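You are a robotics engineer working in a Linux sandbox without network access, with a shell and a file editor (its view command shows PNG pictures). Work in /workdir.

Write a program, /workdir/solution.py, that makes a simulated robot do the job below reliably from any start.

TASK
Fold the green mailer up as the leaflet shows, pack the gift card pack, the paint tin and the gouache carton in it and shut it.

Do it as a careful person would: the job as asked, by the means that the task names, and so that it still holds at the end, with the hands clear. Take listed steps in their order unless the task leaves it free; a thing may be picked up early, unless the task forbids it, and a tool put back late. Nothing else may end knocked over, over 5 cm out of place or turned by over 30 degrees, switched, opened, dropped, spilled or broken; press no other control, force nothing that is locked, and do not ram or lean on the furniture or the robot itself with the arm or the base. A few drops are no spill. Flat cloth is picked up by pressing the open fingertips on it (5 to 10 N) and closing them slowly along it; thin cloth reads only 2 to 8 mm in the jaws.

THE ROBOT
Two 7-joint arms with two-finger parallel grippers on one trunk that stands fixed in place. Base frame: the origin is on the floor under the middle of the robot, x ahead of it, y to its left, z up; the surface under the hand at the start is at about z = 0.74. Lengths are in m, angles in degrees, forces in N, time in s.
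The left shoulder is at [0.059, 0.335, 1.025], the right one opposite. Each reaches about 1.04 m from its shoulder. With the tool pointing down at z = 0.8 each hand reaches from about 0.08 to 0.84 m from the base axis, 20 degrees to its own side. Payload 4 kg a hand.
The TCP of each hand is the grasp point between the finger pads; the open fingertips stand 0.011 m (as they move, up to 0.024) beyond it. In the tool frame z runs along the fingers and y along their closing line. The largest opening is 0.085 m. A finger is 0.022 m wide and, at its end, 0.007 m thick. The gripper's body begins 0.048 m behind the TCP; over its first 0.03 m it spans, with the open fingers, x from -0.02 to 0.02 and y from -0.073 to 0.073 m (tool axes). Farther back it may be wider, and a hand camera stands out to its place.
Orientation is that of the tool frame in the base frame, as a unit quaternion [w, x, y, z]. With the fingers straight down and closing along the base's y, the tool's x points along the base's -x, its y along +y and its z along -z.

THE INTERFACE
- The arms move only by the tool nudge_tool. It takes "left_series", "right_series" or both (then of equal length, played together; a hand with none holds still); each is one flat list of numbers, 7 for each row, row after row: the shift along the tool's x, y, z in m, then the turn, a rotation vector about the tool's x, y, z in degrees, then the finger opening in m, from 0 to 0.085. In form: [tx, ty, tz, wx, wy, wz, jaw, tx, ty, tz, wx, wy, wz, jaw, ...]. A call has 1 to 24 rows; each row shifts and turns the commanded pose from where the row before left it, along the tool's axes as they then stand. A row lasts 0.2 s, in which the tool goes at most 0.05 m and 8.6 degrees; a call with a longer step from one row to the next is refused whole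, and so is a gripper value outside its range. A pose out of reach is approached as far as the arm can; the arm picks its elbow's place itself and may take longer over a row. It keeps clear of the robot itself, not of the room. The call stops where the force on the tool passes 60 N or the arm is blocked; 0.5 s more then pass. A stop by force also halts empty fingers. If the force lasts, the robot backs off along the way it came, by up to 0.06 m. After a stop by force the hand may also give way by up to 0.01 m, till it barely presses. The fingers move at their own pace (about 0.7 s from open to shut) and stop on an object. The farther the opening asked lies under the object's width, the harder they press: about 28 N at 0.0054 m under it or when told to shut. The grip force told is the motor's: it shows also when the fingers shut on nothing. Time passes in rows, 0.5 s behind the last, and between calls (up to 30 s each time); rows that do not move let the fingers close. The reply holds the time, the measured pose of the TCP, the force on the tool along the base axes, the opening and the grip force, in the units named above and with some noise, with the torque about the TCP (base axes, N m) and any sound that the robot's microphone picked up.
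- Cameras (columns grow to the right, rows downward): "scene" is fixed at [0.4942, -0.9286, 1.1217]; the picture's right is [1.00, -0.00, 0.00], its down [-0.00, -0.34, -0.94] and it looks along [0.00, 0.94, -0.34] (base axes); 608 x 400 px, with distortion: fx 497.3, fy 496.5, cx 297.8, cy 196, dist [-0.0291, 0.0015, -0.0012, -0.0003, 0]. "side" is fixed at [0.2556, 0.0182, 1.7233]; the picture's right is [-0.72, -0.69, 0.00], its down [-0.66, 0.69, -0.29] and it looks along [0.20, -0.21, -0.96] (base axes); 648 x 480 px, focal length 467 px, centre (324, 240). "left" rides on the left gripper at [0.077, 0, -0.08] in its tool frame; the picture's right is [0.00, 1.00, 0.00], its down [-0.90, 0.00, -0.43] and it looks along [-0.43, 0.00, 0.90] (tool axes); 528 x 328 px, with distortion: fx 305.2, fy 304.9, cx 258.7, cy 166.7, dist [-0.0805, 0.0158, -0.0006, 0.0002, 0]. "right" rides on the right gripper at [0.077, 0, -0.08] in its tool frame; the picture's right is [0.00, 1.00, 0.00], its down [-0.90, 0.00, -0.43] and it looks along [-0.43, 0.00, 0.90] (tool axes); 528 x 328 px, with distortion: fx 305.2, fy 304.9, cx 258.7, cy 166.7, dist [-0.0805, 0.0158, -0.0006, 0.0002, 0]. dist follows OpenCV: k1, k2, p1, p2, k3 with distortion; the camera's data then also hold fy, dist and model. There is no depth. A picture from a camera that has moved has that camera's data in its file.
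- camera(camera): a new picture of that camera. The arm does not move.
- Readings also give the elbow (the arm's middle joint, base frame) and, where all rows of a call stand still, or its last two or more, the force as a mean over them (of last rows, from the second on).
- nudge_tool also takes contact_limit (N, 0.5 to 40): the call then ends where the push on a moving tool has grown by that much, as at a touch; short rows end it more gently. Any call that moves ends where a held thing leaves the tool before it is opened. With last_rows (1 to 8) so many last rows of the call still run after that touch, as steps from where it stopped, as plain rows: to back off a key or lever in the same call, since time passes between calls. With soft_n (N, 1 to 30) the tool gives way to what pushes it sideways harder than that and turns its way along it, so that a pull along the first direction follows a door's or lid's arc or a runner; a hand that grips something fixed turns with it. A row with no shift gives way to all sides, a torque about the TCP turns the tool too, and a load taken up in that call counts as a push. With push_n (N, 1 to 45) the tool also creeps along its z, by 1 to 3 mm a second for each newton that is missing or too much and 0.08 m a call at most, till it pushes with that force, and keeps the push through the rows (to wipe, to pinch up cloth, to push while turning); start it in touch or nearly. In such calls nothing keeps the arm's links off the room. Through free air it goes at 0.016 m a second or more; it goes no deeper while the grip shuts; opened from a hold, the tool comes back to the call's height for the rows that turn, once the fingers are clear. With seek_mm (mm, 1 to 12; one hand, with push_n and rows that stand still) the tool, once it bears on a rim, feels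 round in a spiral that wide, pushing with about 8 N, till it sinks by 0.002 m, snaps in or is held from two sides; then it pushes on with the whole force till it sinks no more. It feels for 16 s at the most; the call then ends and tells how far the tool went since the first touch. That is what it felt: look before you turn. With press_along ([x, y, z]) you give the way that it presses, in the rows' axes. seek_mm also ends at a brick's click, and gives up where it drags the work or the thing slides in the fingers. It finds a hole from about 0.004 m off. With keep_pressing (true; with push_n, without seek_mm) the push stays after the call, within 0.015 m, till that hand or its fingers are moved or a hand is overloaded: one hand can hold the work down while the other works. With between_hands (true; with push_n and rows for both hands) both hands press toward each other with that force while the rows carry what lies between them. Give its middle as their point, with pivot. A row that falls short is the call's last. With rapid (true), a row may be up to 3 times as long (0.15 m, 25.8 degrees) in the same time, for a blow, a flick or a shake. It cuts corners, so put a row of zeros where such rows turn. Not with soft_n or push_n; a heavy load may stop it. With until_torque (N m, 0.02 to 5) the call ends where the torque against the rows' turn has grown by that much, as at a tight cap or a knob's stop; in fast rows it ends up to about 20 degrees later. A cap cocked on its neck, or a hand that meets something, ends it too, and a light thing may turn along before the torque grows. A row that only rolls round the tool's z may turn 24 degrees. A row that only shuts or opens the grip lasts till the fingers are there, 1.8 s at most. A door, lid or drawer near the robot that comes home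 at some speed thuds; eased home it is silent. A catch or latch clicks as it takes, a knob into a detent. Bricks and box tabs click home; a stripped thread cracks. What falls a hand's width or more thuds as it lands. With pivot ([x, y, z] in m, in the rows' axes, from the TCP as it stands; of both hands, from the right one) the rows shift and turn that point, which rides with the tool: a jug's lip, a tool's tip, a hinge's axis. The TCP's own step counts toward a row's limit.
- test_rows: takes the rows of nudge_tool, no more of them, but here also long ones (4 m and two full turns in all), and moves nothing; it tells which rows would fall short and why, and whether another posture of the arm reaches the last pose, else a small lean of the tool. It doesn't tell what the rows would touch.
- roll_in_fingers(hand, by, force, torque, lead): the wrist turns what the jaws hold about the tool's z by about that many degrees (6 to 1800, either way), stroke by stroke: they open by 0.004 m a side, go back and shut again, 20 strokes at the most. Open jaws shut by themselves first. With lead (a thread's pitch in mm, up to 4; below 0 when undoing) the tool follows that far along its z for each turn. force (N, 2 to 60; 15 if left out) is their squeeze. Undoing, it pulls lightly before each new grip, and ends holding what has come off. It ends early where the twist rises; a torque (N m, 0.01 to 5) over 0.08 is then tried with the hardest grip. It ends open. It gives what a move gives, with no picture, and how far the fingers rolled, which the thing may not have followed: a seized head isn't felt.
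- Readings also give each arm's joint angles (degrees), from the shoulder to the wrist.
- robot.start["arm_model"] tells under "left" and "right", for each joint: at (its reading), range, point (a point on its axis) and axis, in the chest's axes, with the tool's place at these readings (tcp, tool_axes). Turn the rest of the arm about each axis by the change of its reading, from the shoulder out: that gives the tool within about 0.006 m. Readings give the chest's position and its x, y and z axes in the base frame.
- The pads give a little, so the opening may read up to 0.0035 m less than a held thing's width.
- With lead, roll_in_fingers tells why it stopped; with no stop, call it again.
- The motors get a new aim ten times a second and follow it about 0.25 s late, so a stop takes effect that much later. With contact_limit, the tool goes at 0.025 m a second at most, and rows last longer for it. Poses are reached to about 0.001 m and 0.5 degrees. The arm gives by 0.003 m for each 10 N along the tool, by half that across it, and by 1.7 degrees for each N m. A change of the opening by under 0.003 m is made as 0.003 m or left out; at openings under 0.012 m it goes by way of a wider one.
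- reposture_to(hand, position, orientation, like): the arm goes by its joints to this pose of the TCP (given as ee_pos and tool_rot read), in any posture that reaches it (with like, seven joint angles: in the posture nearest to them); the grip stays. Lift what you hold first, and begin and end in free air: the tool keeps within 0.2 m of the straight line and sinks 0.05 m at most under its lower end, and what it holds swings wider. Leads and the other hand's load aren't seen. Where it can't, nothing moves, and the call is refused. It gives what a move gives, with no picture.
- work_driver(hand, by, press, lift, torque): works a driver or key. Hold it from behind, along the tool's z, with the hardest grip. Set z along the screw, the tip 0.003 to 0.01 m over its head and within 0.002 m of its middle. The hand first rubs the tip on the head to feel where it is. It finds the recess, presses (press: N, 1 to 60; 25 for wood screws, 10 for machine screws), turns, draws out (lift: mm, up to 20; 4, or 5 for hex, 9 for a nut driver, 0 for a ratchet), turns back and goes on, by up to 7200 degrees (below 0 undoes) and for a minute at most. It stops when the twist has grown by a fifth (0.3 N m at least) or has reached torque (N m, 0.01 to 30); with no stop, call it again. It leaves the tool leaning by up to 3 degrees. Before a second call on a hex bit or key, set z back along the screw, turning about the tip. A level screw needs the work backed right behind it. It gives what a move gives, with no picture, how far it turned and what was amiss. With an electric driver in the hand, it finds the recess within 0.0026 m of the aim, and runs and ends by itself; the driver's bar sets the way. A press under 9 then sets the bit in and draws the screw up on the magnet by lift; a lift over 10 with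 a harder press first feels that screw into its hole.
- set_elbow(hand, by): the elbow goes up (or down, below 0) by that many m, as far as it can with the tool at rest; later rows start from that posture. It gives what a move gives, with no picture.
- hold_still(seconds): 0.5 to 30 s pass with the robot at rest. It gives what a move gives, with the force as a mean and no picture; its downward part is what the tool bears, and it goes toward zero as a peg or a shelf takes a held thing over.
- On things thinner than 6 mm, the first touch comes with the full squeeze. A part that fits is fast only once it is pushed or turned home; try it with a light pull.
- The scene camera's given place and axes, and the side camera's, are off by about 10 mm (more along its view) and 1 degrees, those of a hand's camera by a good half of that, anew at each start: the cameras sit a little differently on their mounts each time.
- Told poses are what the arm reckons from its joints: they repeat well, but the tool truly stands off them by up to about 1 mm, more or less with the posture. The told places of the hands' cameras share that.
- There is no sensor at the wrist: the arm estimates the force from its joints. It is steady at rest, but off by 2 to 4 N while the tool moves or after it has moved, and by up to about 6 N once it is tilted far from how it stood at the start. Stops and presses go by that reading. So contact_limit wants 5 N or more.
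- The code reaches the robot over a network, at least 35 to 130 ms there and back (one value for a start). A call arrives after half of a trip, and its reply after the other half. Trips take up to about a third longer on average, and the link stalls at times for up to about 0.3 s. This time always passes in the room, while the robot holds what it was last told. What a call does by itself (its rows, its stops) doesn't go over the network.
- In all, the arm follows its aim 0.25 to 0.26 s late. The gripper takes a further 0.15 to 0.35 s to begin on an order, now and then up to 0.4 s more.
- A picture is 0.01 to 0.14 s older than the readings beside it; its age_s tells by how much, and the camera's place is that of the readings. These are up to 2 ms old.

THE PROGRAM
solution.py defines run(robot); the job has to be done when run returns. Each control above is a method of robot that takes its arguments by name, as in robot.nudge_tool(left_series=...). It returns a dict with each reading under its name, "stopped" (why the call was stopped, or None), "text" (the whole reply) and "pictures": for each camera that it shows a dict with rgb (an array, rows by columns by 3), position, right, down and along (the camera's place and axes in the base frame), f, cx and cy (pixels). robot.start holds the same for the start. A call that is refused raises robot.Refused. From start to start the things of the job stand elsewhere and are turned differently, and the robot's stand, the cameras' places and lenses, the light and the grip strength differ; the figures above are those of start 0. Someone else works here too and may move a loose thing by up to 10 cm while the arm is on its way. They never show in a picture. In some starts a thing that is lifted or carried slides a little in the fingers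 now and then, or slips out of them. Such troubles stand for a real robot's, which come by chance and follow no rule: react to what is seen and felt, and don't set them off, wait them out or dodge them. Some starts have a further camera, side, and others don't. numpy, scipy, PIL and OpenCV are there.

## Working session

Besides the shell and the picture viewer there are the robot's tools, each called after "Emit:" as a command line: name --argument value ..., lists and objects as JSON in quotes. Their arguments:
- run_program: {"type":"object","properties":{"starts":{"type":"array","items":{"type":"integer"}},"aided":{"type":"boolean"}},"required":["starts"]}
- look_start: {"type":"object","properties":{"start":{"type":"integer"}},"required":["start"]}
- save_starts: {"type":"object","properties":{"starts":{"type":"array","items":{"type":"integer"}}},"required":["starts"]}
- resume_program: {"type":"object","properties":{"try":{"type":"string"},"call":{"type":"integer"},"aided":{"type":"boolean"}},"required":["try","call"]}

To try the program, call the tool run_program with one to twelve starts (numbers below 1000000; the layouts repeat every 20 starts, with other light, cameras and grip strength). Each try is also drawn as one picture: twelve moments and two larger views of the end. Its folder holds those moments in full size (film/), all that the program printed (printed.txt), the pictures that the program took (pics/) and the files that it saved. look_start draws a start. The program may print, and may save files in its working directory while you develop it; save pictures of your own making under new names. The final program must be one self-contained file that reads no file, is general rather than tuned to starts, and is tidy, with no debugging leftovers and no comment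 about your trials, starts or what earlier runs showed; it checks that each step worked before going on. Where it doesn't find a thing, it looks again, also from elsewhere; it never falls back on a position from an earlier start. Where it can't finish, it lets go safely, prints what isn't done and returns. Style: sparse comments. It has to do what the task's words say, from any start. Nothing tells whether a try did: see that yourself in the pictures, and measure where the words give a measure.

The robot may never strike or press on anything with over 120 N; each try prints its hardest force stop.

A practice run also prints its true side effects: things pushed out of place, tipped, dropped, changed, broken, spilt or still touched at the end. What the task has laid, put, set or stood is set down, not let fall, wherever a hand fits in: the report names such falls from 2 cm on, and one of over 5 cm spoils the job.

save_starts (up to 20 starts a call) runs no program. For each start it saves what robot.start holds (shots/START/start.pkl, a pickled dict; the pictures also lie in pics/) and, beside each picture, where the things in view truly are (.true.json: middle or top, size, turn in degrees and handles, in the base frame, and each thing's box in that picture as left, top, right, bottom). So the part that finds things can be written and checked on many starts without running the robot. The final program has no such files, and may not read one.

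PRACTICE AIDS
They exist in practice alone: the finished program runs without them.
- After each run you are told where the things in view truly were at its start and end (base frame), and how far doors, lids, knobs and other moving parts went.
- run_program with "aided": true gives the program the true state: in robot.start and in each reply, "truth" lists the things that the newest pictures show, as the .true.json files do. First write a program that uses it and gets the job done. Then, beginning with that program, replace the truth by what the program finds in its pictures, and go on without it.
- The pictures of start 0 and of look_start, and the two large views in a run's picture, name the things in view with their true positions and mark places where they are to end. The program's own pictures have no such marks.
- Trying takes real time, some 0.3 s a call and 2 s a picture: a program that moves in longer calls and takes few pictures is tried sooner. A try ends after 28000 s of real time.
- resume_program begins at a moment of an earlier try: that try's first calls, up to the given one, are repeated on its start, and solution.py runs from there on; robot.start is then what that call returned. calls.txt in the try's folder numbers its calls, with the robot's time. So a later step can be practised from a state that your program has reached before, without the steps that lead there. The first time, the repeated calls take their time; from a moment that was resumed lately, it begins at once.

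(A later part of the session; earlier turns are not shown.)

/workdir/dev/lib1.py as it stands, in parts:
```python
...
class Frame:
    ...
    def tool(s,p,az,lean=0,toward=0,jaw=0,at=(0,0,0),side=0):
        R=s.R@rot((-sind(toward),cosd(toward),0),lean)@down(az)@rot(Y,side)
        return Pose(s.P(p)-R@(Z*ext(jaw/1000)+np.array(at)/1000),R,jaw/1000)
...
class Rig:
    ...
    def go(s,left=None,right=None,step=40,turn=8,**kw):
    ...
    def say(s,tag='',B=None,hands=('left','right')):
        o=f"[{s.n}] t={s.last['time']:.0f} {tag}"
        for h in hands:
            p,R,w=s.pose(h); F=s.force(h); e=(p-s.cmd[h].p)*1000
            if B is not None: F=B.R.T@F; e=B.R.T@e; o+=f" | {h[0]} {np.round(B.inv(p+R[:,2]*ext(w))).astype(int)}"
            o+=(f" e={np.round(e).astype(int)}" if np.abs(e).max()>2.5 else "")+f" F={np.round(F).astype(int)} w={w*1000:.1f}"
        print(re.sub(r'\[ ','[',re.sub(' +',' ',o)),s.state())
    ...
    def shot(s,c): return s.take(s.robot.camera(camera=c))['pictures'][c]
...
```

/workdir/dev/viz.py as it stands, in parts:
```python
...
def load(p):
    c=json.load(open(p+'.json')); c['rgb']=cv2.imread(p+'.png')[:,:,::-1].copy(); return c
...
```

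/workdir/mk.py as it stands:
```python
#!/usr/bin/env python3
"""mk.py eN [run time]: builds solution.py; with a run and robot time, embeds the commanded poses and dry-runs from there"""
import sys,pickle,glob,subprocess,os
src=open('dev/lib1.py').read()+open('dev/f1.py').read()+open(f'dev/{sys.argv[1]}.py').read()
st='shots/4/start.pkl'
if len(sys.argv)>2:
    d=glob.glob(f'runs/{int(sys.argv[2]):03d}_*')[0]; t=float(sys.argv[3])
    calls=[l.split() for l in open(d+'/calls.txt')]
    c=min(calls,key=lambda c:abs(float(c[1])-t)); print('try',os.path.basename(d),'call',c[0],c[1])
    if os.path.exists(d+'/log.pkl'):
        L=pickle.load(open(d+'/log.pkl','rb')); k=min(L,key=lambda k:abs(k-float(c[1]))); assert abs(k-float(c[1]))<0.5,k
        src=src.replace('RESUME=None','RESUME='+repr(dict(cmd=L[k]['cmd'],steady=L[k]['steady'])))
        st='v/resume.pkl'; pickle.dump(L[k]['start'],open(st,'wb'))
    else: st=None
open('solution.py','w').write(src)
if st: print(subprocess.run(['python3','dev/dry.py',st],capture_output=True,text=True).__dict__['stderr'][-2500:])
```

View /workdir/v/a.png

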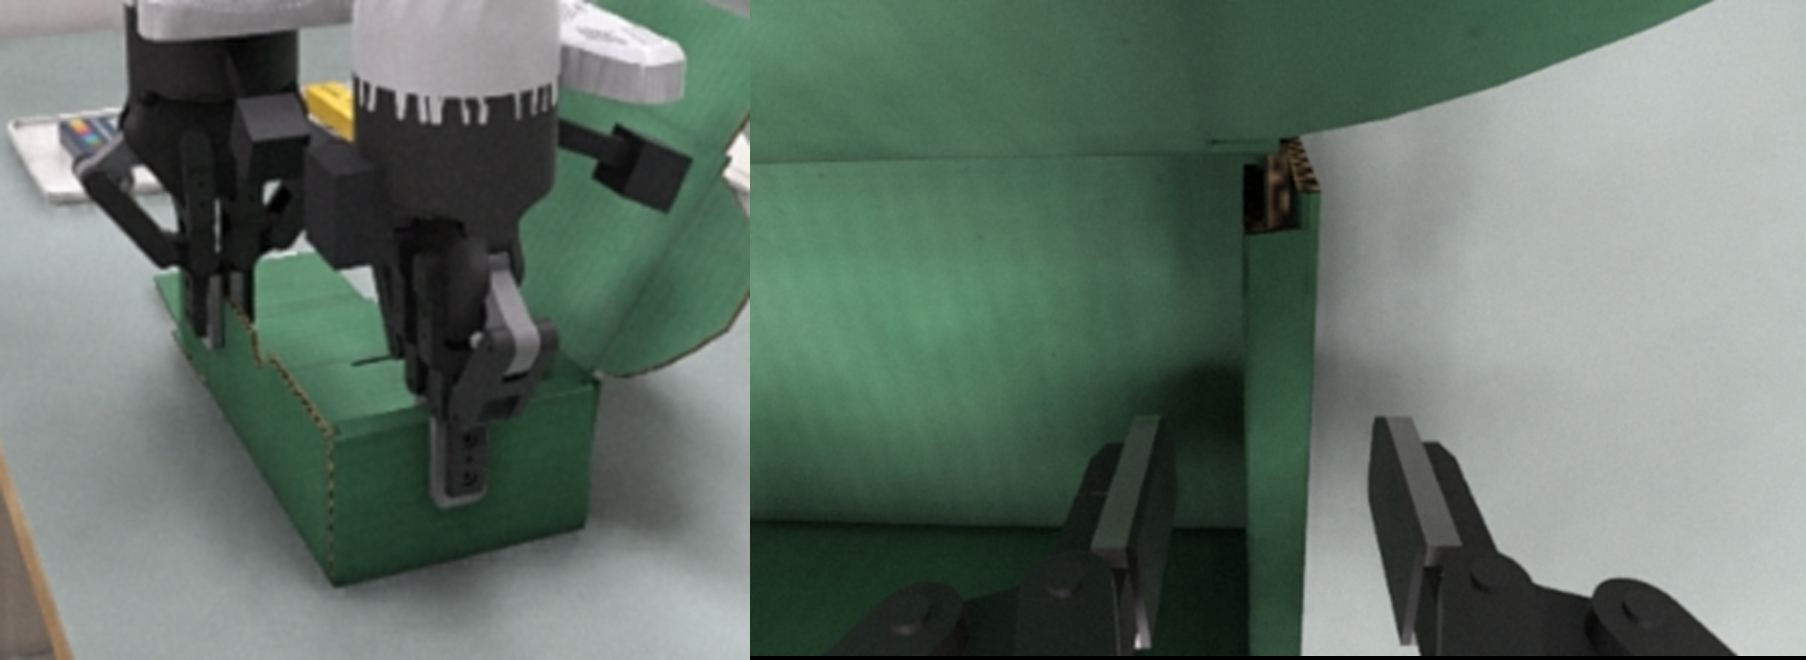

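```bash
cd /workdir && grep -n -i -E "note|stop|click|sound" runs/028_start4/printed.txt; tail -8 runs/028_start4/calls.txt | cut -c1-300; python3 - <<'E'
import pickle
L=pickle.load(open('/workdir/runs/028_start4/log.pkl','rb'))
for k in sorted(L)[-6:]:
    s=L[k]['start']; print(k,[x for x in s if x not in('text',)]); 
print(s['text'])
for t in s['truth']: print(t)
E
```

```text
75 145.7 s nudge_tool
76 147.6 s nudge_tool
77 148.6 s nudge_tool
78 148.6 s camera
79 148.7 s camera
80 149.8 s nudge_tool
81 151.6 s nudge_tool
82 151.7 s camera
144.5 ['stopped', 'time', 'left_ee_pos', 'left_tool_rot', 'left_contact_force', 'left_ft_torque', 'left_grip_width', 'left_grip_force', 'left_joint angles', 'left_elbow', 'right_ee_pos', 'right_tool_rot', 'right_contact_force', 'right_ft_torque', 'right_grip_width', 'right_grip_force', 'right_joint angles', 'right_elbow', "left joints allow a turn about the tool's z of", "right joints allow a turn about the tool's z of", 'chest position', 'chest axes', 'truth', 'pictures']
145.7 ['stopped', 'time', 'left_ee_pos', 'left_tool_rot', 'left_contact_force', 'left_ft_torque', 'left_grip_width', 'left_grip_force', 'left_joint angles', 'left_elbow', 'right_ee_pos', 'right_tool_rot', 'right_contact_force', 'right_ft_torque', 'right_grip_width', 'right_grip_force', 'right_joint angles', 'right_elbow', "left joints allow a turn about the tool's z of", "right joints allow a turn about the tool's z of", 'chest position', 'chest axes', 'truth', 'pictures']
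147.6 ['stopped', 'time', 'left_ee_pos', 'left_tool_rot', 'left_contact_force', 'left_ft_torque', 'left_grip_width', 'left_grip_force', 'left_joint angles', 'left_elbow', 'right_ee_pos', 'right_tool_rot', 'right_contact_force', 'right_ft_torque', 'right_grip_width', 'right_grip_force', 'right_joint angles', 'right_elbow', "left joints allow a turn about the tool's z of", "right joints allow a turn about the tool's z of", 'chest position', 'chest axes', 'truth', 'pictures']
148.6 ['stopped', 'time', 'left_ee_pos', 'left_tool_rot', 'left_contact_force', 'left_mean force', 'left_ft_torque', 'left_grip_width', 'left_grip_force', 'left_joint angles', 'left_elbow', 'right_ee_pos', 'right_tool_rot', 'right_contact_force', 'right_mean force', 'right_ft_torque', 'right_grip_width', 'right_grip_force', 'right_joint angles', 'right_elbow', "left joints allow a turn about the tool's z of", "right joints allow a turn about the tool's z of", 'chest position', 'chest axes', 'truth', 'pictures']
149.8 ['stopped', 'time', 'left_ee_pos', 'left_tool_rot', 'left_contact_force', 'left_ft_torque', 'left_grip_width', 'left_grip_force', 'left_joint angles', 'left_elbow', 'right_ee_pos', 'right_tool_rot', 'right_contact_force', 'right_ft_torque', 'right_grip_width', 'right_grip_force', 'right_joint angles', 'right_elbow', "left joints allow a turn about the tool's z of", "right joints allow a turn about the tool's z of", 'chest position', 'chest axes', 'truth', 'pictures']
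151.6 ['stopped', 'time', 'left_ee_pos', 'left_tool_rot', 'left_contact_force', 'left_mean force', 'left_ft_torque', 'left_grip_width', 'left_grip_force', 'left_joint angles', 'left_elbow', 'right_ee_pos', 'right_tool_rot', 'right_contact_force', 'right_mean force', 'right_ft_torque', 'right_grip_width', 'right_grip_force', 'right_joint angles', 'right_elbow', "left joints allow a turn about the tool's z of", "right joints allow a turn about the tool's z of", 'chest position', 'chest axes', 'truth', 'pictures']
time: 151.6
left_ee_pos: [0.3659, -0.1478, 0.8012]
left_tool_rot: [0.0, -0.707, 0.708, 0.0]
left_contact_force: [0.3, 0.7, -0.7]
left_mean force: [-0.17, 0.86, -0.19]
left_ft_torque: [-0.42, 0.05, -0.09]
left_grip_width: 0.0028
left_grip_force: 27.4
left_joint angles: [47.1, 50.8, -19.1, 77.8, 18.1, 54.4, 19.9]
left_elbow: [0.285, 0.0958, 1.292]
right_ee_pos: [0.4146, -0.2959, 0.7947]
right_tool_rot: [0.0, 1.0, 0.0, -0.001]
right_contact_force: [-0.1, 0.7, -1.1]
right_mean force: [-0.22, 0.37, -0.83]
right_ft_torque: [-0.04, 0.07, 0.04]
right_grip_width: 0.04
right_grip_force: 0.0
right_joint angles: [12.2, 31.0, 9.4, 122.8, -10.8, 27.1, 5.5]
right_elbow: [0.274, -0.2893, 1.3851]
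left joints allow a turn about the tool's z of: [180.0, -240.0]
right joints allow a turn about the tool's z of: [210.0, -250.0]
chest position: [0.0, 0.0002, 1.0248]
chest axes: [[1.0, 0.0, 0.0], [0.0, 1.0, 0.0], [0.0, 0.0, 1.0]]
{'name': 'green mailer', 'centre': [0.42, -0.212, 0.742], 'size': [0.176, 0.108, 0.003], 'yaw': -90.0, 'tilt': 0, 'foot_top_z': [0.74, 0.743]}
{'name': 'gift card pack', 'centre': [0.484, 0.228, 0.752], 'size': [0.085, 0.054, 0.016], 'yaw': -92.0, 'tilt': 0, 'foot_top_z': [0.744, 0.76]}
{'name': 'green mailer inside', 'top': [0.424, -0.212, 0.743], 'size': [0.132, 0.081], 'yaw': -90.0}
{'name': 'paint tin', 'centre': [0.394, 0.227, 0.752], 'size': [0.072, 0.05, 0.017], 'yaw': -87.0, 'tilt': 0, 'foot_top_z': [0.744, 0.761]}
{'name': 'gouache carton', 'centre': [0.567, 0.228, 0.753], 'size': [0.092, 0.026, 0.019], 'yaw': -88.0, 'tilt': 0, 'foot_top_z': [0.744, 0.763]}
{'name': 'green mailer left front ear', 'centre': [0.366, -0.103, 0.772], 'handles': [[0.366, -0.085, 0.768]], 'moves': 'turns', 'axis': [0.0, 0.0, -1.0], 'pivot': [0.366, -0.127, 0.774], 'now': 0.0, 'shut_open': [90.0, 0.0]}
{'name': 'green mailer front wall', 'centre': [0.366, -0.212, 0.773], 'moves': 'turns', 'axis': [0.0, 1.0, 0.0], 'pivot': [0.366, -0.212, 0.742], 'now': 89.6, 'shut_open': [90.0, 0.0]}
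{'name': 'green mailer left outer wall', 'centre': [0.42, -0.092, 0.742], 'moves': 'turns', 'axis': [1.0, 0.0, 0.0], 'pivot': [0.42, -0.124, 0.742], 'now': 0.6, 'shut_open': [90.0, 0.0]}
{'name': 'green mailer left wall top', 'centre': [0.42, -0.057, 0.742], 'moves': 'turns', 'axis': [1.0, 0.0, 0.0], 'pivot': [0.42, -0.061, 0.742], 'now': 1.2, 'shut_open': [90.0, 0.0]}
{'name': 'green mailer back wall', 'centre': [0.477, -0.212, 0.773], 'moves': 'turns', 'axis': [0.0, -1.0, 0.0], 'pivot': [0.474, -0.212, 0.742], 'now': 83.9, 'shut_open': [90.0, 0.0]}
{'name': 'green mailer left back ear', 'centre': [0.492, -0.109, 0.77], 'handles': [[0.504, -0.096, 0.766]], 'moves': 'turns', 'axis': [0.08, 0.0, 1.0], 'pivot': [0.477, -0.127, 0.774], 'now': -41.3, 'shut_open': [90.0, 0.0]}
{'name': 'green mailer left lid wing', 'centre': [0.507, -0.098, 0.851], 'handles': [[0.513, -0.074, 0.857]], 'moves': 'turns', 'axis': [0.55, 0.1, 0.83], 'pivot': [0.506, -0.121, 0.852], 'now': 0.1, 'shut_open': [90.0, 0.0]}
{'name': 'green mailer left inner wall', 'centre': [0.421, -0.021, 0.742], 'handles': [[0.421, 0.002, 0.742]], 'moves': 'turns', 'axis': [1.0, -0.01, 0.0], 'pivot': [0.421, -0.052, 0.741], 'now': 0.0, 'shut_open': [90.0, 0.0]}
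{'name': 'green mailer lid', 'centre': [0.5, -0.212, 0.851], 'moves': 'turns', 'axis': [0.0, -1.0, 0.01], 'pivot': [0.474, -0.212, 0.805], 'now': -29.7, 'shut_open': [90.0, 0.0]}
{'name': 'green mailer right front ear', 'centre': [0.39, -0.297, 0.772], 'handles': [[0.408, -0.297, 0.768]], 'moves': 'turns', 'axis': [0.0, 0.0, 1.0], 'pivot': [0.366, -0.297, 0.774], 'now': 89.5, 'shut_open': [90.0, 0.0]}
{'name': 'green mailer right inner wall', 'centre': [0.42, -0.293, 0.776], 'handles': [[0.42, -0.293, 0.753]], 'moves': 'turns', 'axis': [-1.0, 0.0, 0.0], 'pivot': [0.42, -0.294, 0.807], 'now': 109.4, 'shut_open': [90.0, 0.0]}
{'name': 'green mailer right back ear', 'centre': [0.453, -0.297, 0.774], 'handles': [[0.435, -0.297, 0.772]], 'moves': 'turns', 'axis': [-0.11, 0.0, -0.99], 'pivot': [0.477, -0.297, 0.774], 'now': 89.5, 'shut_open': [90.0, 0.0]}
{'name': 'green mailer right lid wing', 'centre': [0.511, -0.312, 0.847], 'handles': [[0.517, -0.335, 0.855]], 'moves': 'turns', 'axis': [-0.59, 0.0, -0.81], 'pivot': [0.51, -0.289, 0.845], 'now': 0.3, 'shut_open': [90.0, 0.0]}
{'name': 'green mailer right outer wall', 'centre': [0.42, -0.3, 0.773], 'moves': 'turns', 'axis': [-1.0, 0.0, 0.0], 'pivot': [0.42, -0.3, 0.742], 'now': 89.9, 'shut_open': [90.0, 0.0]}
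{'name': 'green mailer right wall top', 'centre': [0.42, -0.297, 0.806], 'moves': 'turns', 'axis': [-1.0, 0.0, 0.0], 'pivot': [0.42, -0.3, 0.805], 'now': 69.4, 'shut_open': [90.0, 0.0]}
```

```bash
cd /workdir && cat > dev/e13.py <<'E'
def run(robot):
    g=Rig(robot); B=Frame(0.42,-0.212,-90)
    g.go(right=B.tool((84.6,-6,85),90,0,0,40)); g.go(right=B.tool((83,0,75),90,0,0,0)); g.say('above',B)
    for z in (68,65,63,61,59,57):
        g.go(right=B.tool((83,0,z),90,0,0,0),step=3); g.say(z,B,('right',))
    g.go(right=B.tool((83,0,80),90,0,0,0)); g.say('off',B,('right',)); g.shot('right')
E
./mk.py e13 28 151.6
```

```text
try 028_start4 call 81 151.6
```

Emit:
resume_program --try "028_start4" --call 81 --aided true

```text
start 4: the program ran to its end; ended at 160 s after 10 calls; force stops 0; side effects: mailer front is still touched; picture: runs/029_start4/film.png
truly, at the start (base frame, m): green mailer middle [0.453, -0.18, 0.741], turned -98.0 degrees; gift card pack middle [0.484, 0.228, 0.752], turned -92.0 degrees; green mailer inside top [0.457, -0.181, 0.743], turned -98.0 degrees; paint tin middle [0.394, 0.227, 0.752], turned -87.0 degrees; gouache carton middle [0.567, 0.228, 0.753], turned -88.0 degrees; green mailer back wall middle [0.538, -0.192, 0.741], turned to -0.0 degrees (shut 90.0, open 0.0); green mailer left back ear middle [0.551, -0.084, 0.741], turned to 0.0 degrees (shut 90.0, open 0.0); goods tray middle [0.479, 0.228, 0.745], turned -90.0 degrees; green mailer left outer wall middle [0.469, -0.061, 0.741], turned to -0.0 degrees (shut 90.0, open 0.0); green mailer lid middle [0.621, -0.203, 0.741], turned to -0.0 degrees (shut 90.0, open 0.0); green mailer left lid wing middle [0.635, -0.104, 0.741], turned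 to 0.0 degrees (shut 90.0, open 0.0); green mailer left wall top middle [0.474, -0.027, 0.741], turned to 0.0 degrees (shut 90.0, open 0.0); green mailer right back ear middle [0.522, -0.299, 0.741], turned to 0.0 degrees (shut 90.0, open 0.0); green mailer front wall middle [0.369, -0.169, 0.741], turned to 0.0 degrees (shut 90.0, open 0.0); green mailer left inner wall middle [0.479, 0.007, 0.741], turned to 0.0 degrees (shut 90.0, open 0.0); green mailer left front ear middle [0.385, -0.061, 0.741], turned to -0.0 degrees (shut 90.0, open 0.0)
truly, at the end (base frame, m): green mailer middle [0.42, -0.212, 0.742], turned -90.0 degrees; gift card pack middle [0.484, 0.228, 0.752], turned -92.0 degrees; green mailer inside top [0.424, -0.212, 0.743], turned -90.0 degrees; paint tin middle [0.394, 0.227, 0.752], turned -87.0 degrees; gouache carton middle [0.567, 0.228, 0.753], turned -88.0 degrees; green mailer right wall top middle [0.42, -0.297, 0.806], turned to 69.5 degrees (shut 90.0, open 0.0); green mailer left front ear middle [0.366, -0.103, 0.772], turned to 0.0 degrees (shut 90.0, open 0.0); green mailer right inner wall middle [0.42, -0.293, 0.776], turned to 109.1 degrees (shut 90.0, open 0.0); green mailer front wall middle [0.366, -0.212, 0.773], turned to 89.6 degrees (shut 90.0, open 0.0); green mailer right outer wall middle [0.42, -0.3, 0.774], turned to 89.8 degrees (shut 90.0, open 0.0); green mailer right back ear middle [0.453, -0.297, 0.774], turned to 89.5 degrees (shut 90.0, open 0.0); green mailer right front ear middle [0.389, -0.297, 0.772], turned to 89.5 degrees (shut 90.0, open 0.0); green mailer right lid wing middle [0.512, -0.312, 0.847], turned to 0.3 degrees (shut 90.0, open 0.0); green mailer left outer wall middle [0.42, -0.092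, 0.742], turned to 0.6 degrees (shut 90.0, open 0.0); green mailer left wall top middle [0.42, -0.057, 0.743], turned to 1.2 degrees (shut 90.0, open 0.0); green mailer lid middle [0.512, -0.212, 0.847], turned to -29.7 degrees (shut 90.0, open 0.0)
truly, parts that move: green mailer back wall turns from 90 (shut) to 0 (open) degrees: -0 at the start, -0 to 91 on the way, 83.9 at the end; green mailer left back ear turns from 90 (shut) to 0 (open) degrees: 0 at the start, -41.3 to 0 on the way, -41.3 at the end; green mailer left outer wall turns from 90 (shut) to 0 (open) degrees: -0 at the start, -0 to 2.8 on the way, 0.6 at the end; green mailer lid turns from 90 (shut) to 0 (open) degrees: -0 at the start, -29.8 to -0 on the way, -29.7 at the end; green mailer left lid wing turns from 90 (shut) to 0 (open) degrees: 0 at the start, 0 to 0.1 on the way, 0.1 at the end; green mailer left wall top turns from 90 (shut) to 0 (open) degrees: 0 at the start, 0 to 4.1 on the way, 1.2 at the end; green mailer right back ear turns from 90 (shut) to 0 (open) degrees: 0 at the start, -41 to 138.4 on the way, 89.5 at the end; green mailer front wall turns from 90 (shut) to 0 (open) degrees: 0 at the start, 0 to 89.9 on the way, 89.6 at the end
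[2] t=154 above | l [-64 -54 37] F=[0 1 1] w=2.8 | r [83 1 75] F=[-2 0 0] w=0.0 [0.42, -0.212, 0.742] -90 0 bw=84 fw=90 lwt=1 l=-30 rbe=90 rfe=90 riw=109 row=90 rwt=69
[3] t=155 68 | r [83 2 68] F=[0 1 -1] w=0.0 [0.42, -0.212, 0.742] -90 0 bw=84 fw=90 lwt=1 l=-30 rbe=90 rfe=90 riw=109 row=90 rwt=69
[4] t=156 65 | r [83 2 68] e=[0 2 3] F=[-1 -1 4] w=0.0 [0.42, -0.212, 0.742] -90 0 bw=84 fw=90 lwt=1 l=-30 rbe=90 rfe=90 riw=109 row=90 rwt=69
[5] t=157 63 | r [83 2 67] e=[0 2 4] F=[-1 -2 9] w=0.0 [0.42, -0.212, 0.742] -90 0 bw=84 fw=90 lwt=1 l=-30 rbe=90 rfe=90 riw=109 row=90 rwt=70
[6] t=157 61 | r [83 2 67] e=[0 2 6] F=[0 -3 14] w=0.0 [0.42, -0.212, 0.742] -90 0 bw=84 fw=90 lwt=1 l=-30 rbe=90 rfe=90 riw=109 row=90 rwt=70
[7] t=158 59 | r [83 2 67] e=[0 2 8] F=[-1 -4 19] w=0.0 [0.42, -0.212, 0.742] -90 0 bw=84 fw=90 lwt=1 l=-30 rbe=90 rfe=90 riw=109 row=90 rwt=70
[8] t=159 57 | r [83 2 67] e=[0 2 10] F=[0 -5 24] w=0.0 [0.42, -0.212, 0.742] -90 0 bw=84 fw=90 lwt=1 l=-30 rbe=90 rfe=90 riw=109 row=90 rwt=70
[9] t=160 off | r [83 1 80] F=[0 2 1] w=0.0 [0.42, -0.212, 0.742] -90 0 bw=84 fw=90 lwt=1 l=-30 rbe=90 rfe=90 riw=109 row=90 rwt=70
```

```bash
cd /workdir && cat > dev/e13.py <<'E'
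def run(robot):
    g=Rig(robot); B=Frame(0.42,-0.212,-90)
    T=lambda u,z:B.tool((u,-4,z),90,6,180,34,(0,-17,0))
    g.go(right=T(72,22),step=8); g.say('in',B)
    for u,z in ((77,17),(79,17),(80.5,17),(82,17),(82,15),(82,13),(82,10)):
        g.go(right=T(u,z),step=2); g.say((u,z),B,('right',))
    g.go(right=T(72,12)); g.say('off',B,('right',)); g.shot('right')
E
./mk.py e13 28 151.6
```

```text
try 028_start4 call 81 151.6
DRY 1 run 211 g.go(right=T(72,22),step=8); g.say('in',B) {'hands 19-13': 0.011}
DRY 2 run 213 g.go(right=T(u,z),step=2); g.say((u,z),B,('right',)) {'hands 19-13': 0.012}
DRY 9 run 214 g.go(right=T(72,12)); g.say('off',B,('right',)); g.shot('rig {'hands 19-13': 0.009}
```

Emit:
resume_program --try "028_start4" --call 81 --aided true

```text
start 4: the program ran to its end; ended at 160 s after 10 calls; force stops 0; side effects: mailer front is still touched; mailer right inner is still touched; picture: runs/030_start4/film.png
truly, at the start (base frame, m): green mailer middle [0.453, -0.18, 0.741], turned -98.0 degrees; gift card pack middle [0.484, 0.228, 0.752], turned -92.0 degrees; green mailer inside top [0.457, -0.181, 0.743], turned -98.0 degrees; paint tin middle [0.394, 0.227, 0.752], turned -87.0 degrees; gouache carton middle [0.567, 0.228, 0.753], turned -88.0 degrees; green mailer back wall middle [0.538, -0.192, 0.741], turned to -0.0 degrees (shut 90.0, open 0.0); green mailer left back ear middle [0.551, -0.084, 0.741], turned to 0.0 degrees (shut 90.0, open 0.0); goods tray middle [0.479, 0.228, 0.745], turned -90.0 degrees; green mailer left outer wall middle [0.469, -0.061, 0.741], turned to -0.0 degrees (shut 90.0, open 0.0); green mailer lid middle [0.621, -0.203, 0.741], turned to -0.0 degrees (shut 90.0, open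 0.0); green mailer left lid wing middle [0.635, -0.104, 0.741], turned to 0.0 degrees (shut 90.0, open 0.0); green mailer left wall top middle [0.474, -0.027, 0.741], turned to 0.0 degrees (shut 90.0, open 0.0); green mailer right back ear middle [0.522, -0.299, 0.741], turned to 0.0 degrees (shut 90.0, open 0.0); green mailer front wall middle [0.369, -0.169, 0.741], turned to 0.0 degrees (shut 90.0, open 0.0); green mailer left inner wall middle [0.479, 0.007, 0.741], turned to 0.0 degrees (shut 90.0, open 0.0); green mailer left front ear middle [0.385, -0.061, 0.741], turned to -0.0 degrees (shut 90.0, open 0.0)
truly, at the end (base frame, m): green mailer middle [0.419, -0.212, 0.742], turned -90.0 degrees; gift card pack middle [0.484, 0.228, 0.752], turned -92.0 degrees; green mailer inside top [0.423, -0.212, 0.743], turned -90.0 degrees; paint tin middle [0.394, 0.227, 0.752], turned -87.0 degrees; gouache carton middle [0.567, 0.228, 0.753], turned -88.0 degrees; green mailer right outer wall middle [0.419, -0.301, 0.773], turned to 89.3 degrees (shut 90.0, open 0.0); green mailer right inner wall middle [0.419, -0.29, 0.777], turned to 101.6 degrees (shut 90.0, open 0.0); green mailer right wall top middle [0.419, -0.298, 0.806], turned to 69.7 degrees (shut 90.0, open 0.0); green mailer right back ear middle [0.453, -0.298, 0.774], turned to 89.4 degrees (shut 90.0, open 0.0); green mailer left front ear middle [0.366, -0.103, 0.772], turned to 0.0 degrees (shut 90.0, open 0.0); green mailer front wall middle [0.365, -0.212, 0.773], turned to 89.7 degrees (shut 90.0, open 0.0); green mailer left outer wall middle [0.42, -0.092, 0.742], turned to 0.6 degrees (shut 90.0, open 0.0); green mailer back wall middle [0.477, -0.212, 0.773], turned to 83.9 degrees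 (shut 90.0, open 0.0); green mailer right lid wing middle [0.511, -0.313, 0.847], turned to 0.3 degrees (shut 90.0, open 0.0); green mailer left wall top middle [0.42, -0.057, 0.743], turned to 1.2 degrees (shut 90.0, open 0.0); green mailer left back ear middle [0.493, -0.11, 0.77], turned to -41.3 degrees (shut 90.0, open 0.0)
truly, parts that move: green mailer back wall turns from 90 (shut) to 0 (open) degrees: -0 at the start, -0 to 83.9 on the way, 83.9 at the end; green mailer left back ear turns from 90 (shut) to 0 (open) degrees: 0 at the start, -41.3 to 0 on the way, -41.3 at the end; green mailer left outer wall turns from 90 (shut) to 0 (open) degrees: -0 at the start, -0 to 0.6 on the way, 0.6 at the end; green mailer lid turns from 90 (shut) to 0 (open) degrees: -0 at the start, -0 to -0 on the way, -0 at the end; green mailer left lid wing turns from 90 (shut) to 0 (open) degrees: 0 at the start, 0 to 0 on the way, 0 at the end; green mailer left wall top turns from 90 (shut) to 0 (open) degrees: 0 at the start, 0 to 1.2 on the way, 1.2 at the end; green mailer right back ear turns from 90 (shut) to 0 (open) degrees: 0 at the start, 0 to 89.5 on the way, 89.4 at the end; green mailer front wall turns from 90 (shut) to 0 (open) degrees: 0 at the start, 0 to 89.7 on the way, 89.7 at the end
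[1] t=153 in | l [-65 -54 37] F=[0 0 -1] w=2.8 | r [88 -2 24] F=[0 0 0] w=34.0 [0.42, -0.212, 0.742] -90 0 bw=84 fw=90 lbe=-41 lwt=1 rbe=90 riw=109 row=90 rwt=69
[2] t=154 (77, 17) | r [94 -3 19] F=[0 2 1] w=34.0 [0.42, -0.212, 0.742] -90 0 bw=84 fw=90 lbe=-41 lwt=1 rbe=90 riw=109 row=90 rwt=69
[3] t=155 (79, 17) | r [96 -3 19] F=[0 2 0] w=34.0 [0.42, -0.212, 0.742] -90 0 bw=84 fw=90 lbe=-41 lwt=1 rbe=90 riw=109 row=90 rwt=69
[4] t=156 (80.5, 17) | r [97 -2 19] F=[-2 0 1] w=34.5 [0.42, -0.213, 0.742] -90 0 bw=84 fw=90 lbe=-41 lwt=1 rbe=90 riw=109 row=90 rwt=69
[5] t=157 (82, 17) | r [98 -2 19] F=[-4 0 0] w=34.7 [0.42, -0.213, 0.742] -90 0 bw=84 fw=90 lbe=-41 lwt=1 rbe=90 riw=109 row=90 rwt=69
[6] t=158 (82, 15) | r [97 -2 18] F=[-4 0 1] w=34.7 [0.42, -0.213, 0.742] -90 0 bw=84 fw=90 lbe=-41 lwt=1 rbe=90 riw=109 row=90 rwt=69
[7] t=159 (82, 13) | r [97 -2 16] F=[-5 0 2] w=34.7 [0.42, -0.213, 0.742] -90 0 bw=84 fw=90 lbe=-41 lwt=1 rbe=90 riw=109 row=90 rwt=69
[8] t=160 (82, 10) | r [97 -1 14] e=[-1 3 2] F=[-3 0 2] w=34.7 [0.419, -0.213, 0.742] -90 0 bw=84 fw=90 lbe=-41 lwt=1 rbe=90 riw=110 row=90 rwt=69
[9] t=160 off | r [89 -2 14] F=[0 2 0] w=34.5 [0.419, -0.212, 0.742] -90 0 bw=84 fw=90 lbe=-41 lwt=1 rbe=89 riw=102 row=89 rwt=70
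```

```bash
cd /workdir && cat > dev/e13.py <<'E'
def run(robot):
    g=Rig(robot); B=Frame(0.42,-0.212,-90)
    def say(t):
        g.say(t,B,('right',)); print('      ',[g.T['right '+k]['now'] for k in ('outer wall','wall top','inner wall')])
    T=lambda u,z:B.tool((u,-4,z),90,6,180,34,(0,-17,0))
    g.go(right=T(72,22),step=8); g.say('in',B)
    for u,z in ((77,14),(82,14),(84,14),(86,14),(88,14),(90,14),(90,11),(90,8),(90,5)):
        g.go(right=T(u,z),step=2); say((u,z))
    g.go(right=T(72,12)); say('off'); g.shot('right')
E
./mk.py e13 28 151.6
```

```text
try 028_start4 call 81 151.6
DRY 1 run 213 g.go(right=T(72,22),step=8); g.say('in',B) {'hands 19-13': 0.011}
DRY 2 run 215 g.go(right=T(u,z),step=2); say((u,z)) {'hands 19-13': 0.011}
DRY 11 run 216 g.go(right=T(72,12)); say('off'); g.shot('right') {'hands 19-13': 0.009}
```

Emit:
resume_program --try "028_start4" --call 81 --aided true

```text
start 4: the program ran to its end; ended at 163 s after 12 calls; force stops 0; side effects: mailer front is still touched; picture: runs/031_start4/film.png
truly, at the start (base frame, m): green mailer middle [0.453, -0.18, 0.741], turned -98.0 degrees; gift card pack middle [0.484, 0.228, 0.752], turned -92.0 degrees; green mailer inside top [0.457, -0.181, 0.743], turned -98.0 degrees; paint tin middle [0.394, 0.227, 0.752], turned -87.0 degrees; gouache carton middle [0.567, 0.228, 0.753], turned -88.0 degrees; green mailer back wall middle [0.538, -0.192, 0.741], turned to -0.0 degrees (shut 90.0, open 0.0); green mailer left back ear middle [0.551, -0.084, 0.741], turned to 0.0 degrees (shut 90.0, open 0.0); goods tray middle [0.479, 0.228, 0.745], turned -90.0 degrees; green mailer left outer wall middle [0.469, -0.061, 0.741], turned to -0.0 degrees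 (shut 90.0, open 0.0); green mailer lid middle [0.621, -0.203, 0.741], turned to -0.0 degrees (shut 90.0, open 0.0); green mailer left lid wing middle [0.635, -0.104, 0.741], turned to 0.0 degrees (shut 90.0, open 0.0); green mailer left wall top middle [0.474, -0.027, 0.741], turned to 0.0 degrees (shut 90.0, open 0.0); green mailer right back ear middle [0.522, -0.299, 0.741], turned to 0.0 degrees (shut 90.0, open 0.0); green mailer front wall middle [0.369, -0.169, 0.741], turned to 0.0 degrees (shut 90.0, open 0.0); green mailer left inner wall middle [0.479, 0.007, 0.741], turned to 0.0 degrees (shut 90.0, open 0.0); green mailer left front ear middle [0.385, -0.061, 0.741], turned to -0.0 degrees (shut 90.0, open 0.0)
truly, at the end (base frame, m): green mailer middle [0.42, -0.212, 0.742], turned -90.0 degrees; gift card pack middle [0.484, 0.228, 0.752], turned -92.0 degrees; green mailer inside top [0.424, -0.212, 0.743], turned -90.0 degrees; paint tin middle [0.394, 0.227, 0.752], turned -87.0 degrees; gouache carton middle [0.567, 0.228, 0.753], turned -88.0 degrees; green mailer right outer wall middle [0.42, -0.301, 0.774], turned to 89.7 degrees (shut 90.0, open 0.0); green mailer right inner wall middle [0.42, -0.294, 0.776], turned to 104.7 degrees (shut 90.0, open 0.0); green mailer right wall top middle [0.42, -0.297, 0.806], turned to 74.4 degrees (shut 90.0, open 0.0); green mailer right back ear middle [0.453, -0.297, 0.774], turned to 89.5 degrees (shut 90.0, open 0.0); green mailer left front ear middle [0.366, -0.103, 0.772], turned to 0.0 degrees (shut 90.0, open 0.0); green mailer front wall middle [0.366, -0.212, 0.773], turned to 89.5 degrees (shut 90.0, open 0.0); green mailer left outer wall middle [0.42, -0.092, 0.742], turned to 0.6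 degrees (shut 90.0, open 0.0); green mailer back wall middle [0.477, -0.212, 0.773], turned to 83.9 degrees (shut 90.0, open 0.0); green mailer right lid wing middle [0.511, -0.313, 0.847], turned to 0.3 degrees (shut 90.0, open 0.0); green mailer left wall top middle [0.42, -0.057, 0.743], turned to 1.2 degrees (shut 90.0, open 0.0); green mailer left back ear middle [0.493, -0.11, 0.77], turned to -41.3 degrees (shut 90.0, open 0.0)
truly, parts that move: green mailer back wall turns from 90 (shut) to 0 (open) degrees: -0 at the start, -0 to 83.9 on the way, 83.9 at the end; green mailer left back ear turns from 90 (shut) to 0 (open) degrees: 0 at the start, -41.3 to 0 on the way, -41.3 at the end; green mailer left outer wall turns from 90 (shut) to 0 (open) degrees: -0 at the start, -0 to 0.6 on the way, 0.6 at the end; green mailer lid turns from 90 (shut) to 0 (open) degrees: -0 at the start, -0 to -0 on the way, -0 at the end; green mailer left lid wing turns from 90 (shut) to 0 (open) degrees: 0 at the start, 0 to 0 on the way, 0 at the end; green mailer left wall top turns from 90 (shut) to 0 (open) degrees: 0 at the start, 0 to 1.2 on the way, 1.2 at the end; green mailer right back ear turns from 90 (shut) to 0 (open) degrees: 0 at the start, 0 to 89.5 on the way, 89.5 at the end; green mailer front wall turns from 90 (shut) to 0 (open) degrees: 0 at the start, 0 to 89.6 on the way, 89.5 at the end
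[1] t=153 in | l [-65 -54 37] F=[0 0 -1] w=2.8 | r [88 -2 24] F=[0 0 0] w=34.0 [0.42, -0.212, 0.742] -90 0 bw=84 fw=90 lbe=-41 lwt=1 rbe=90 riw=109 row=90 rwt=69
[2] t=154 (77, 14) | r [94 -2 16] F=[1 1 2] w=34.0 [0.42, -0.212, 0.742] -90 0 bw=84 fw=90 lbe=-41 lwt=1 rbe=90 riw=109 row=90 rwt=69
       [89.9, 69.4, 109.4]
[3] t=156 (82, 14) | r [97 -2 16] F=[-1 1 0] w=34.7 [0.42, -0.213, 0.742] -90 0 bw=84 fw=90 lbe=-41 lwt=1 rbe=90 riw=109 row=90 rwt=69
       [89.9, 69.3, 109.4]
[4] t=156 (84, 14) | r [99 -3 16] F=[-5 1 0] w=34.7 [0.419, -0.214, 0.742] -90 0 bw=84 fw=90 lbe=-41 lwt=1 rbe=90 riw=110 row=90 rwt=69
       [89.9, 69.3, 109.5]
[5] t=157 (86, 14) | r [100 -2 17] e=[-3 2 1] F=[-5 1 -1] w=34.7 [0.42, -0.215, 0.742] -90 1 bw=84 fw=89 lbe=-41 lwt=1 rbe=90 riw=110 row=90 rwt=70
       [90.0, 70.4, 109.6]
[6] t=158 (88, 14) | r [101 -3 16] e=[-4 1 0] F=[-7 0 0] w=35.2 [0.419, -0.216, 0.742] -90 1 bw=84 fw=89 lbe=-41 lwt=1 rbe=90 riw=109 row=90 rwt=71
       [89.9, 70.7, 109.4]
[7] t=159 (90, 14) | r [102 -3 17] e=[-4 1 1] F=[-8 -1 2] w=35.7 [0.419, -0.217, 0.742] -90 1 bw=84 fw=89 lbe=-41 lwt=1 rbe=90 riw=109 row=90 rwt=71
       [89.9, 71.0, 109.1]
[8] t=160 (90, 11) | r [102 -3 15] e=[-4 1 2] F=[-8 0 5] w=35.7 [0.419, -0.217, 0.742] -91 0 bw=84 fw=89 lbe=-41 lwt=1 rbe=90 riw=108 row=90 rwt=72
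       [89.9, 72.2, 107.9]
[9] t=161 (90, 8) | r [102 -3 12] e=[-4 2 2] F=[-9 -1 6] w=35.7 [0.419, -0.217, 0.742] -91 0 bw=84 fw=89 lbe=-41 lwt=1 rbe=90 riw=107 row=90 rwt=73
       [89.9, 73.3, 106.9]
[10] t=162 (90, 5) | r [102 -2 9] e=[-4 2 2] F=[-7 -2 6] w=35.7 [0.419, -0.217, 0.742] -91 0 bw=84 fw=89 lbe=-41 lwt=1 rbe=90 riw=106 row=90 rwt=74
       [89.8, 74.1, 106.1]
[11] t=163 off | r [89 -2 14] F=[-1 0 1] w=34.0 [0.42, -0.212, 0.742] -90 0 bw=84 fw=90 lbe=-41 lwt=1 rbe=90 riw=105 row=90 rwt=74
       [89.7, 74.4, 104.7]
```

```bash
cd /workdir && cat > dev/e13.py <<'E'
def run(robot):
    g=Rig(robot); B=Frame(0.42,-0.212,-90)
    def say(t):
        g.say(t,B,('right',)); print('      ',[g.T['right '+k]['now'] for k in ('outer wall','wall top','inner wall')])
    g.go(right=B.tool((84.6,-6,85),90,0,0,34)); g.go(right=B.tool((83,0,75),90,0,0,0)); g.say('above',B)
    for z in (67,65,63,61,59,57,54):
        g.go(right=B.tool((83,0,z),90,0,0,0),step=3); say(z)
    g.go(right=B.tool((83,0,80),90,0,0,0)); say('off'); g.shot('right')
E
./mk.py e13 31 163
```

```text
try 031_start4 call 92 163.0
```

Emit:
resume_program --try "031_start4" --call 92 --aided true

```text
start 4: the program ran to its end; ended at 172 s after 11 calls; force stops 0; side effects: mailer front is still touched; picture: runs/032_start4/film.png
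truly, at the start (base frame, m): green mailer middle [0.453, -0.18, 0.741], turned -98.0 degrees; gift card pack middle [0.484, 0.228, 0.752], turned -92.0 degrees; green mailer inside top [0.457, -0.181, 0.743], turned -98.0 degrees; paint tin middle [0.394, 0.227, 0.752], turned -87.0 degrees; gouache carton middle [0.567, 0.228, 0.753], turned -88.0 degrees; green mailer back wall middle [0.538, -0.192, 0.741], turned to -0.0 degrees (shut 90.0, open 0.0); green mailer left back ear middle [0.551, -0.084, 0.741], turned to 0.0 degrees (shut 90.0, open 0.0); goods tray middle [0.479, 0.228, 0.745], turned -90.0 degrees; green mailer left outer wall middle [0.469, -0.061, 0.741], turned to -0.0 degrees (shut 90.0, open 0.0); green mailer lid middle [0.621, -0.203, 0.741], turned to -0.0 degrees (shut 90.0, open 0.0); green mailer left lid wing middle [0.635, -0.104, 0.741], turned to 0.0 degrees (shut 90.0, open 0.0); green mailer left wall top middle [0.474, -0.027, 0.741], turned to 0.0 degrees (shut 90.0, open 0.0); green mailer right back ear middle [0.522, -0.299, 0.741], turned to 0.0 degrees (shut 90.0, open 0.0); green mailer front wall middle [0.369, -0.169, 0.741], turned to 0.0 degrees (shut 90.0, open 0.0); green mailer left inner wall middle [0.479, 0.007, 0.741], turned to 0.0 degrees (shut 90.0, open 0.0); green mailer left front ear middle [0.385, -0.061, 0.741], turned to -0.0 degrees (shut 90.0, open 0.0)
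truly, at the end (base frame, m): green mailer middle [0.42, -0.212, 0.742], turned -90.0 degrees; gift card pack middle [0.484, 0.228, 0.752], turned -92.0 degrees; green mailer inside top [0.424, -0.212, 0.743], turned -90.0 degrees; paint tin middle [0.394, 0.227, 0.752], turned -87.0 degrees; gouache carton middle [0.567, 0.228, 0.753], turned -88.0 degrees; green mailer right wall top middle [0.42, -0.297, 0.804], turned to 92.9 degrees (shut 90.0, open 0.0); green mailer left front ear middle [0.366, -0.103, 0.772], turned to 0.0 degrees (shut 90.0, open 0.0); green mailer front wall middle [0.366, -0.212, 0.773], turned to 89.9 degrees (shut 90.0, open 0.0); green mailer right inner wall middle [0.42, -0.293, 0.773], turned to 86.4 degrees (shut 90.0, open 0.0); green mailer right outer wall middle [0.42, -0.3, 0.773], turned to 89.6 degrees (shut 90.0, open 0.0); green mailer right back ear middle [0.451, -0.297, 0.772], turned to 89.5 degrees (shut 90.0, open 0.0); green mailer right lid wing middle [0.503, -0.312, 0.849], turned to 0.3 degrees (shut 90.0, open 0.0); green mailer left outer wall middle [0.42, -0.092, 0.742], turned to 0.6 degrees (shut 90.0, open 0.0); green mailer lid middle [0.504, -0.212, 0.849], turned to -29.7 degrees (shut 90.0, open 0.0); green mailer left wall top middle [0.42, -0.057, 0.743], turned to 1.2 degrees (shut 90.0, open 0.0); green mailer back wall middle [0.475, -0.212, 0.773], turned to 88.0 degrees (shut 90.0, open 0.0)
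truly, parts that move: green mailer back wall turns from 90 (shut) to 0 (open) degrees: -0 at the start, -0 to 88 on the way, 88 at the end; green mailer left back ear turns from 90 (shut) to 0 (open) degrees: 0 at the start, -41.3 to 0 on the way, -41.3 at the end; green mailer left outer wall turns from 90 (shut) to 0 (open) degrees: -0 at the start, -0 to 0.6 on the way, 0.6 at the end; green mailer lid turns from 90 (shut) to 0 (open) degrees: -0 at the start, -29.7 to -0 on the way, -29.7 at the end; green mailer left lid wing turns from 90 (shut) to 0 (open) degrees: 0 at the start, 0 to 0 on the way, 0 at the end; green mailer left wall top turns from 90 (shut) to 0 (open) degrees: 0 at the start, 0 to 1.2 on the way, 1.2 at the end; green mailer right back ear turns from 90 (shut) to 0 (open) degrees: 0 at the start, 0 to 89.6 on the way, 89.5 at the end; green mailer front wall turns from 90 (shut) to 0 (open) degrees: 0 at the start, 0 to 89.9 on the way, 89.9 at the end
[2] t=165 above | l [-65 -54 37] F=[1 0 2] w=2.8 | r [82 1 75] F=[0 2 0] w=0.0 [0.42, -0.212, 0.742] -90 0 bw=84 fw=90 lwt=1 l=-30 rbe=90 riw=105 row=90 rwt=74
[3] t=166 67 | r [82 2 67] F=[0 0 3] w=0.0 [0.42, -0.212, 0.742] -90 0 bw=84 fw=90 lwt=1 l=-30 rbe=90 riw=104 row=90 rwt=75
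       [89.7, 74.9, 104.3]
[4] t=167 65 | r [82 1 67] F=[0 0 4] w=0.0 [0.42, -0.212, 0.742] -90 0 bw=84 fw=90 lwt=1 l=-30 rbe=89 riw=100 row=90 rwt=80
       [89.6, 79.8, 99.5]
   NOTE 5 ['heard: click, click']
[5] t=168 63 | r [82 2 66] e=[-1 2 3] F=[0 -1 8] w=0.0 [0.42, -0.212, 0.742] -90 0 bw=86 fw=90 lwt=1 l=-30 rbe=90 riw=99 row=90 rwt=80
       [89.6, 80.4, 98.9]
[6] t=169 61 | r [82 2 66] e=[-1 2 5] F=[-1 -3 14] w=0.0 [0.42, -0.212, 0.742] -90 0 bw=88 fw=90 lwt=1 l=-30 rbe=90 riw=99 row=90 rwt=80
       [89.6, 80.4, 98.9]
[7] t=169 59 | r [82 2 66] e=[-1 2 7] F=[-2 -3 17] w=0.0 [0.42, -0.212, 0.742] -90 0 bw=88 fw=90 lwt=1 l=-30 rbe=90 riw=98 row=90 rwt=82
       [89.6, 81.6, 98.0]
[8] t=170 57 | r [82 2 65] e=[-1 2 8] F=[-1 -4 22] w=0.0 [0.42, -0.212, 0.742] -90 0 bw=88 fw=90 lwt=1 l=-30 rbe=90 riw=93 row=90 rwt=87
       [90.1, 87.1, 93.3]
[9] t=171 54 | r [82 2 65] e=[-1 2 11] F=[-2 -4 26] w=0.0 [0.42, -0.212, 0.742] -90 0 bw=88 fw=90 lwt=1 l=-30 rbe=90 riw=86 row=90 rwt=94
       [89.6, 93.9, 86.5]
[10] t=172 off | r [83 2 80] F=[-1 0 -1] w=0.0 [0.42, -0.212, 0.742] -90 0 bw=88 fw=90 lwt=1 l=-30 rbe=90 riw=86 row=90 rwt=93
       [89.6, 92.9, 86.4]
```

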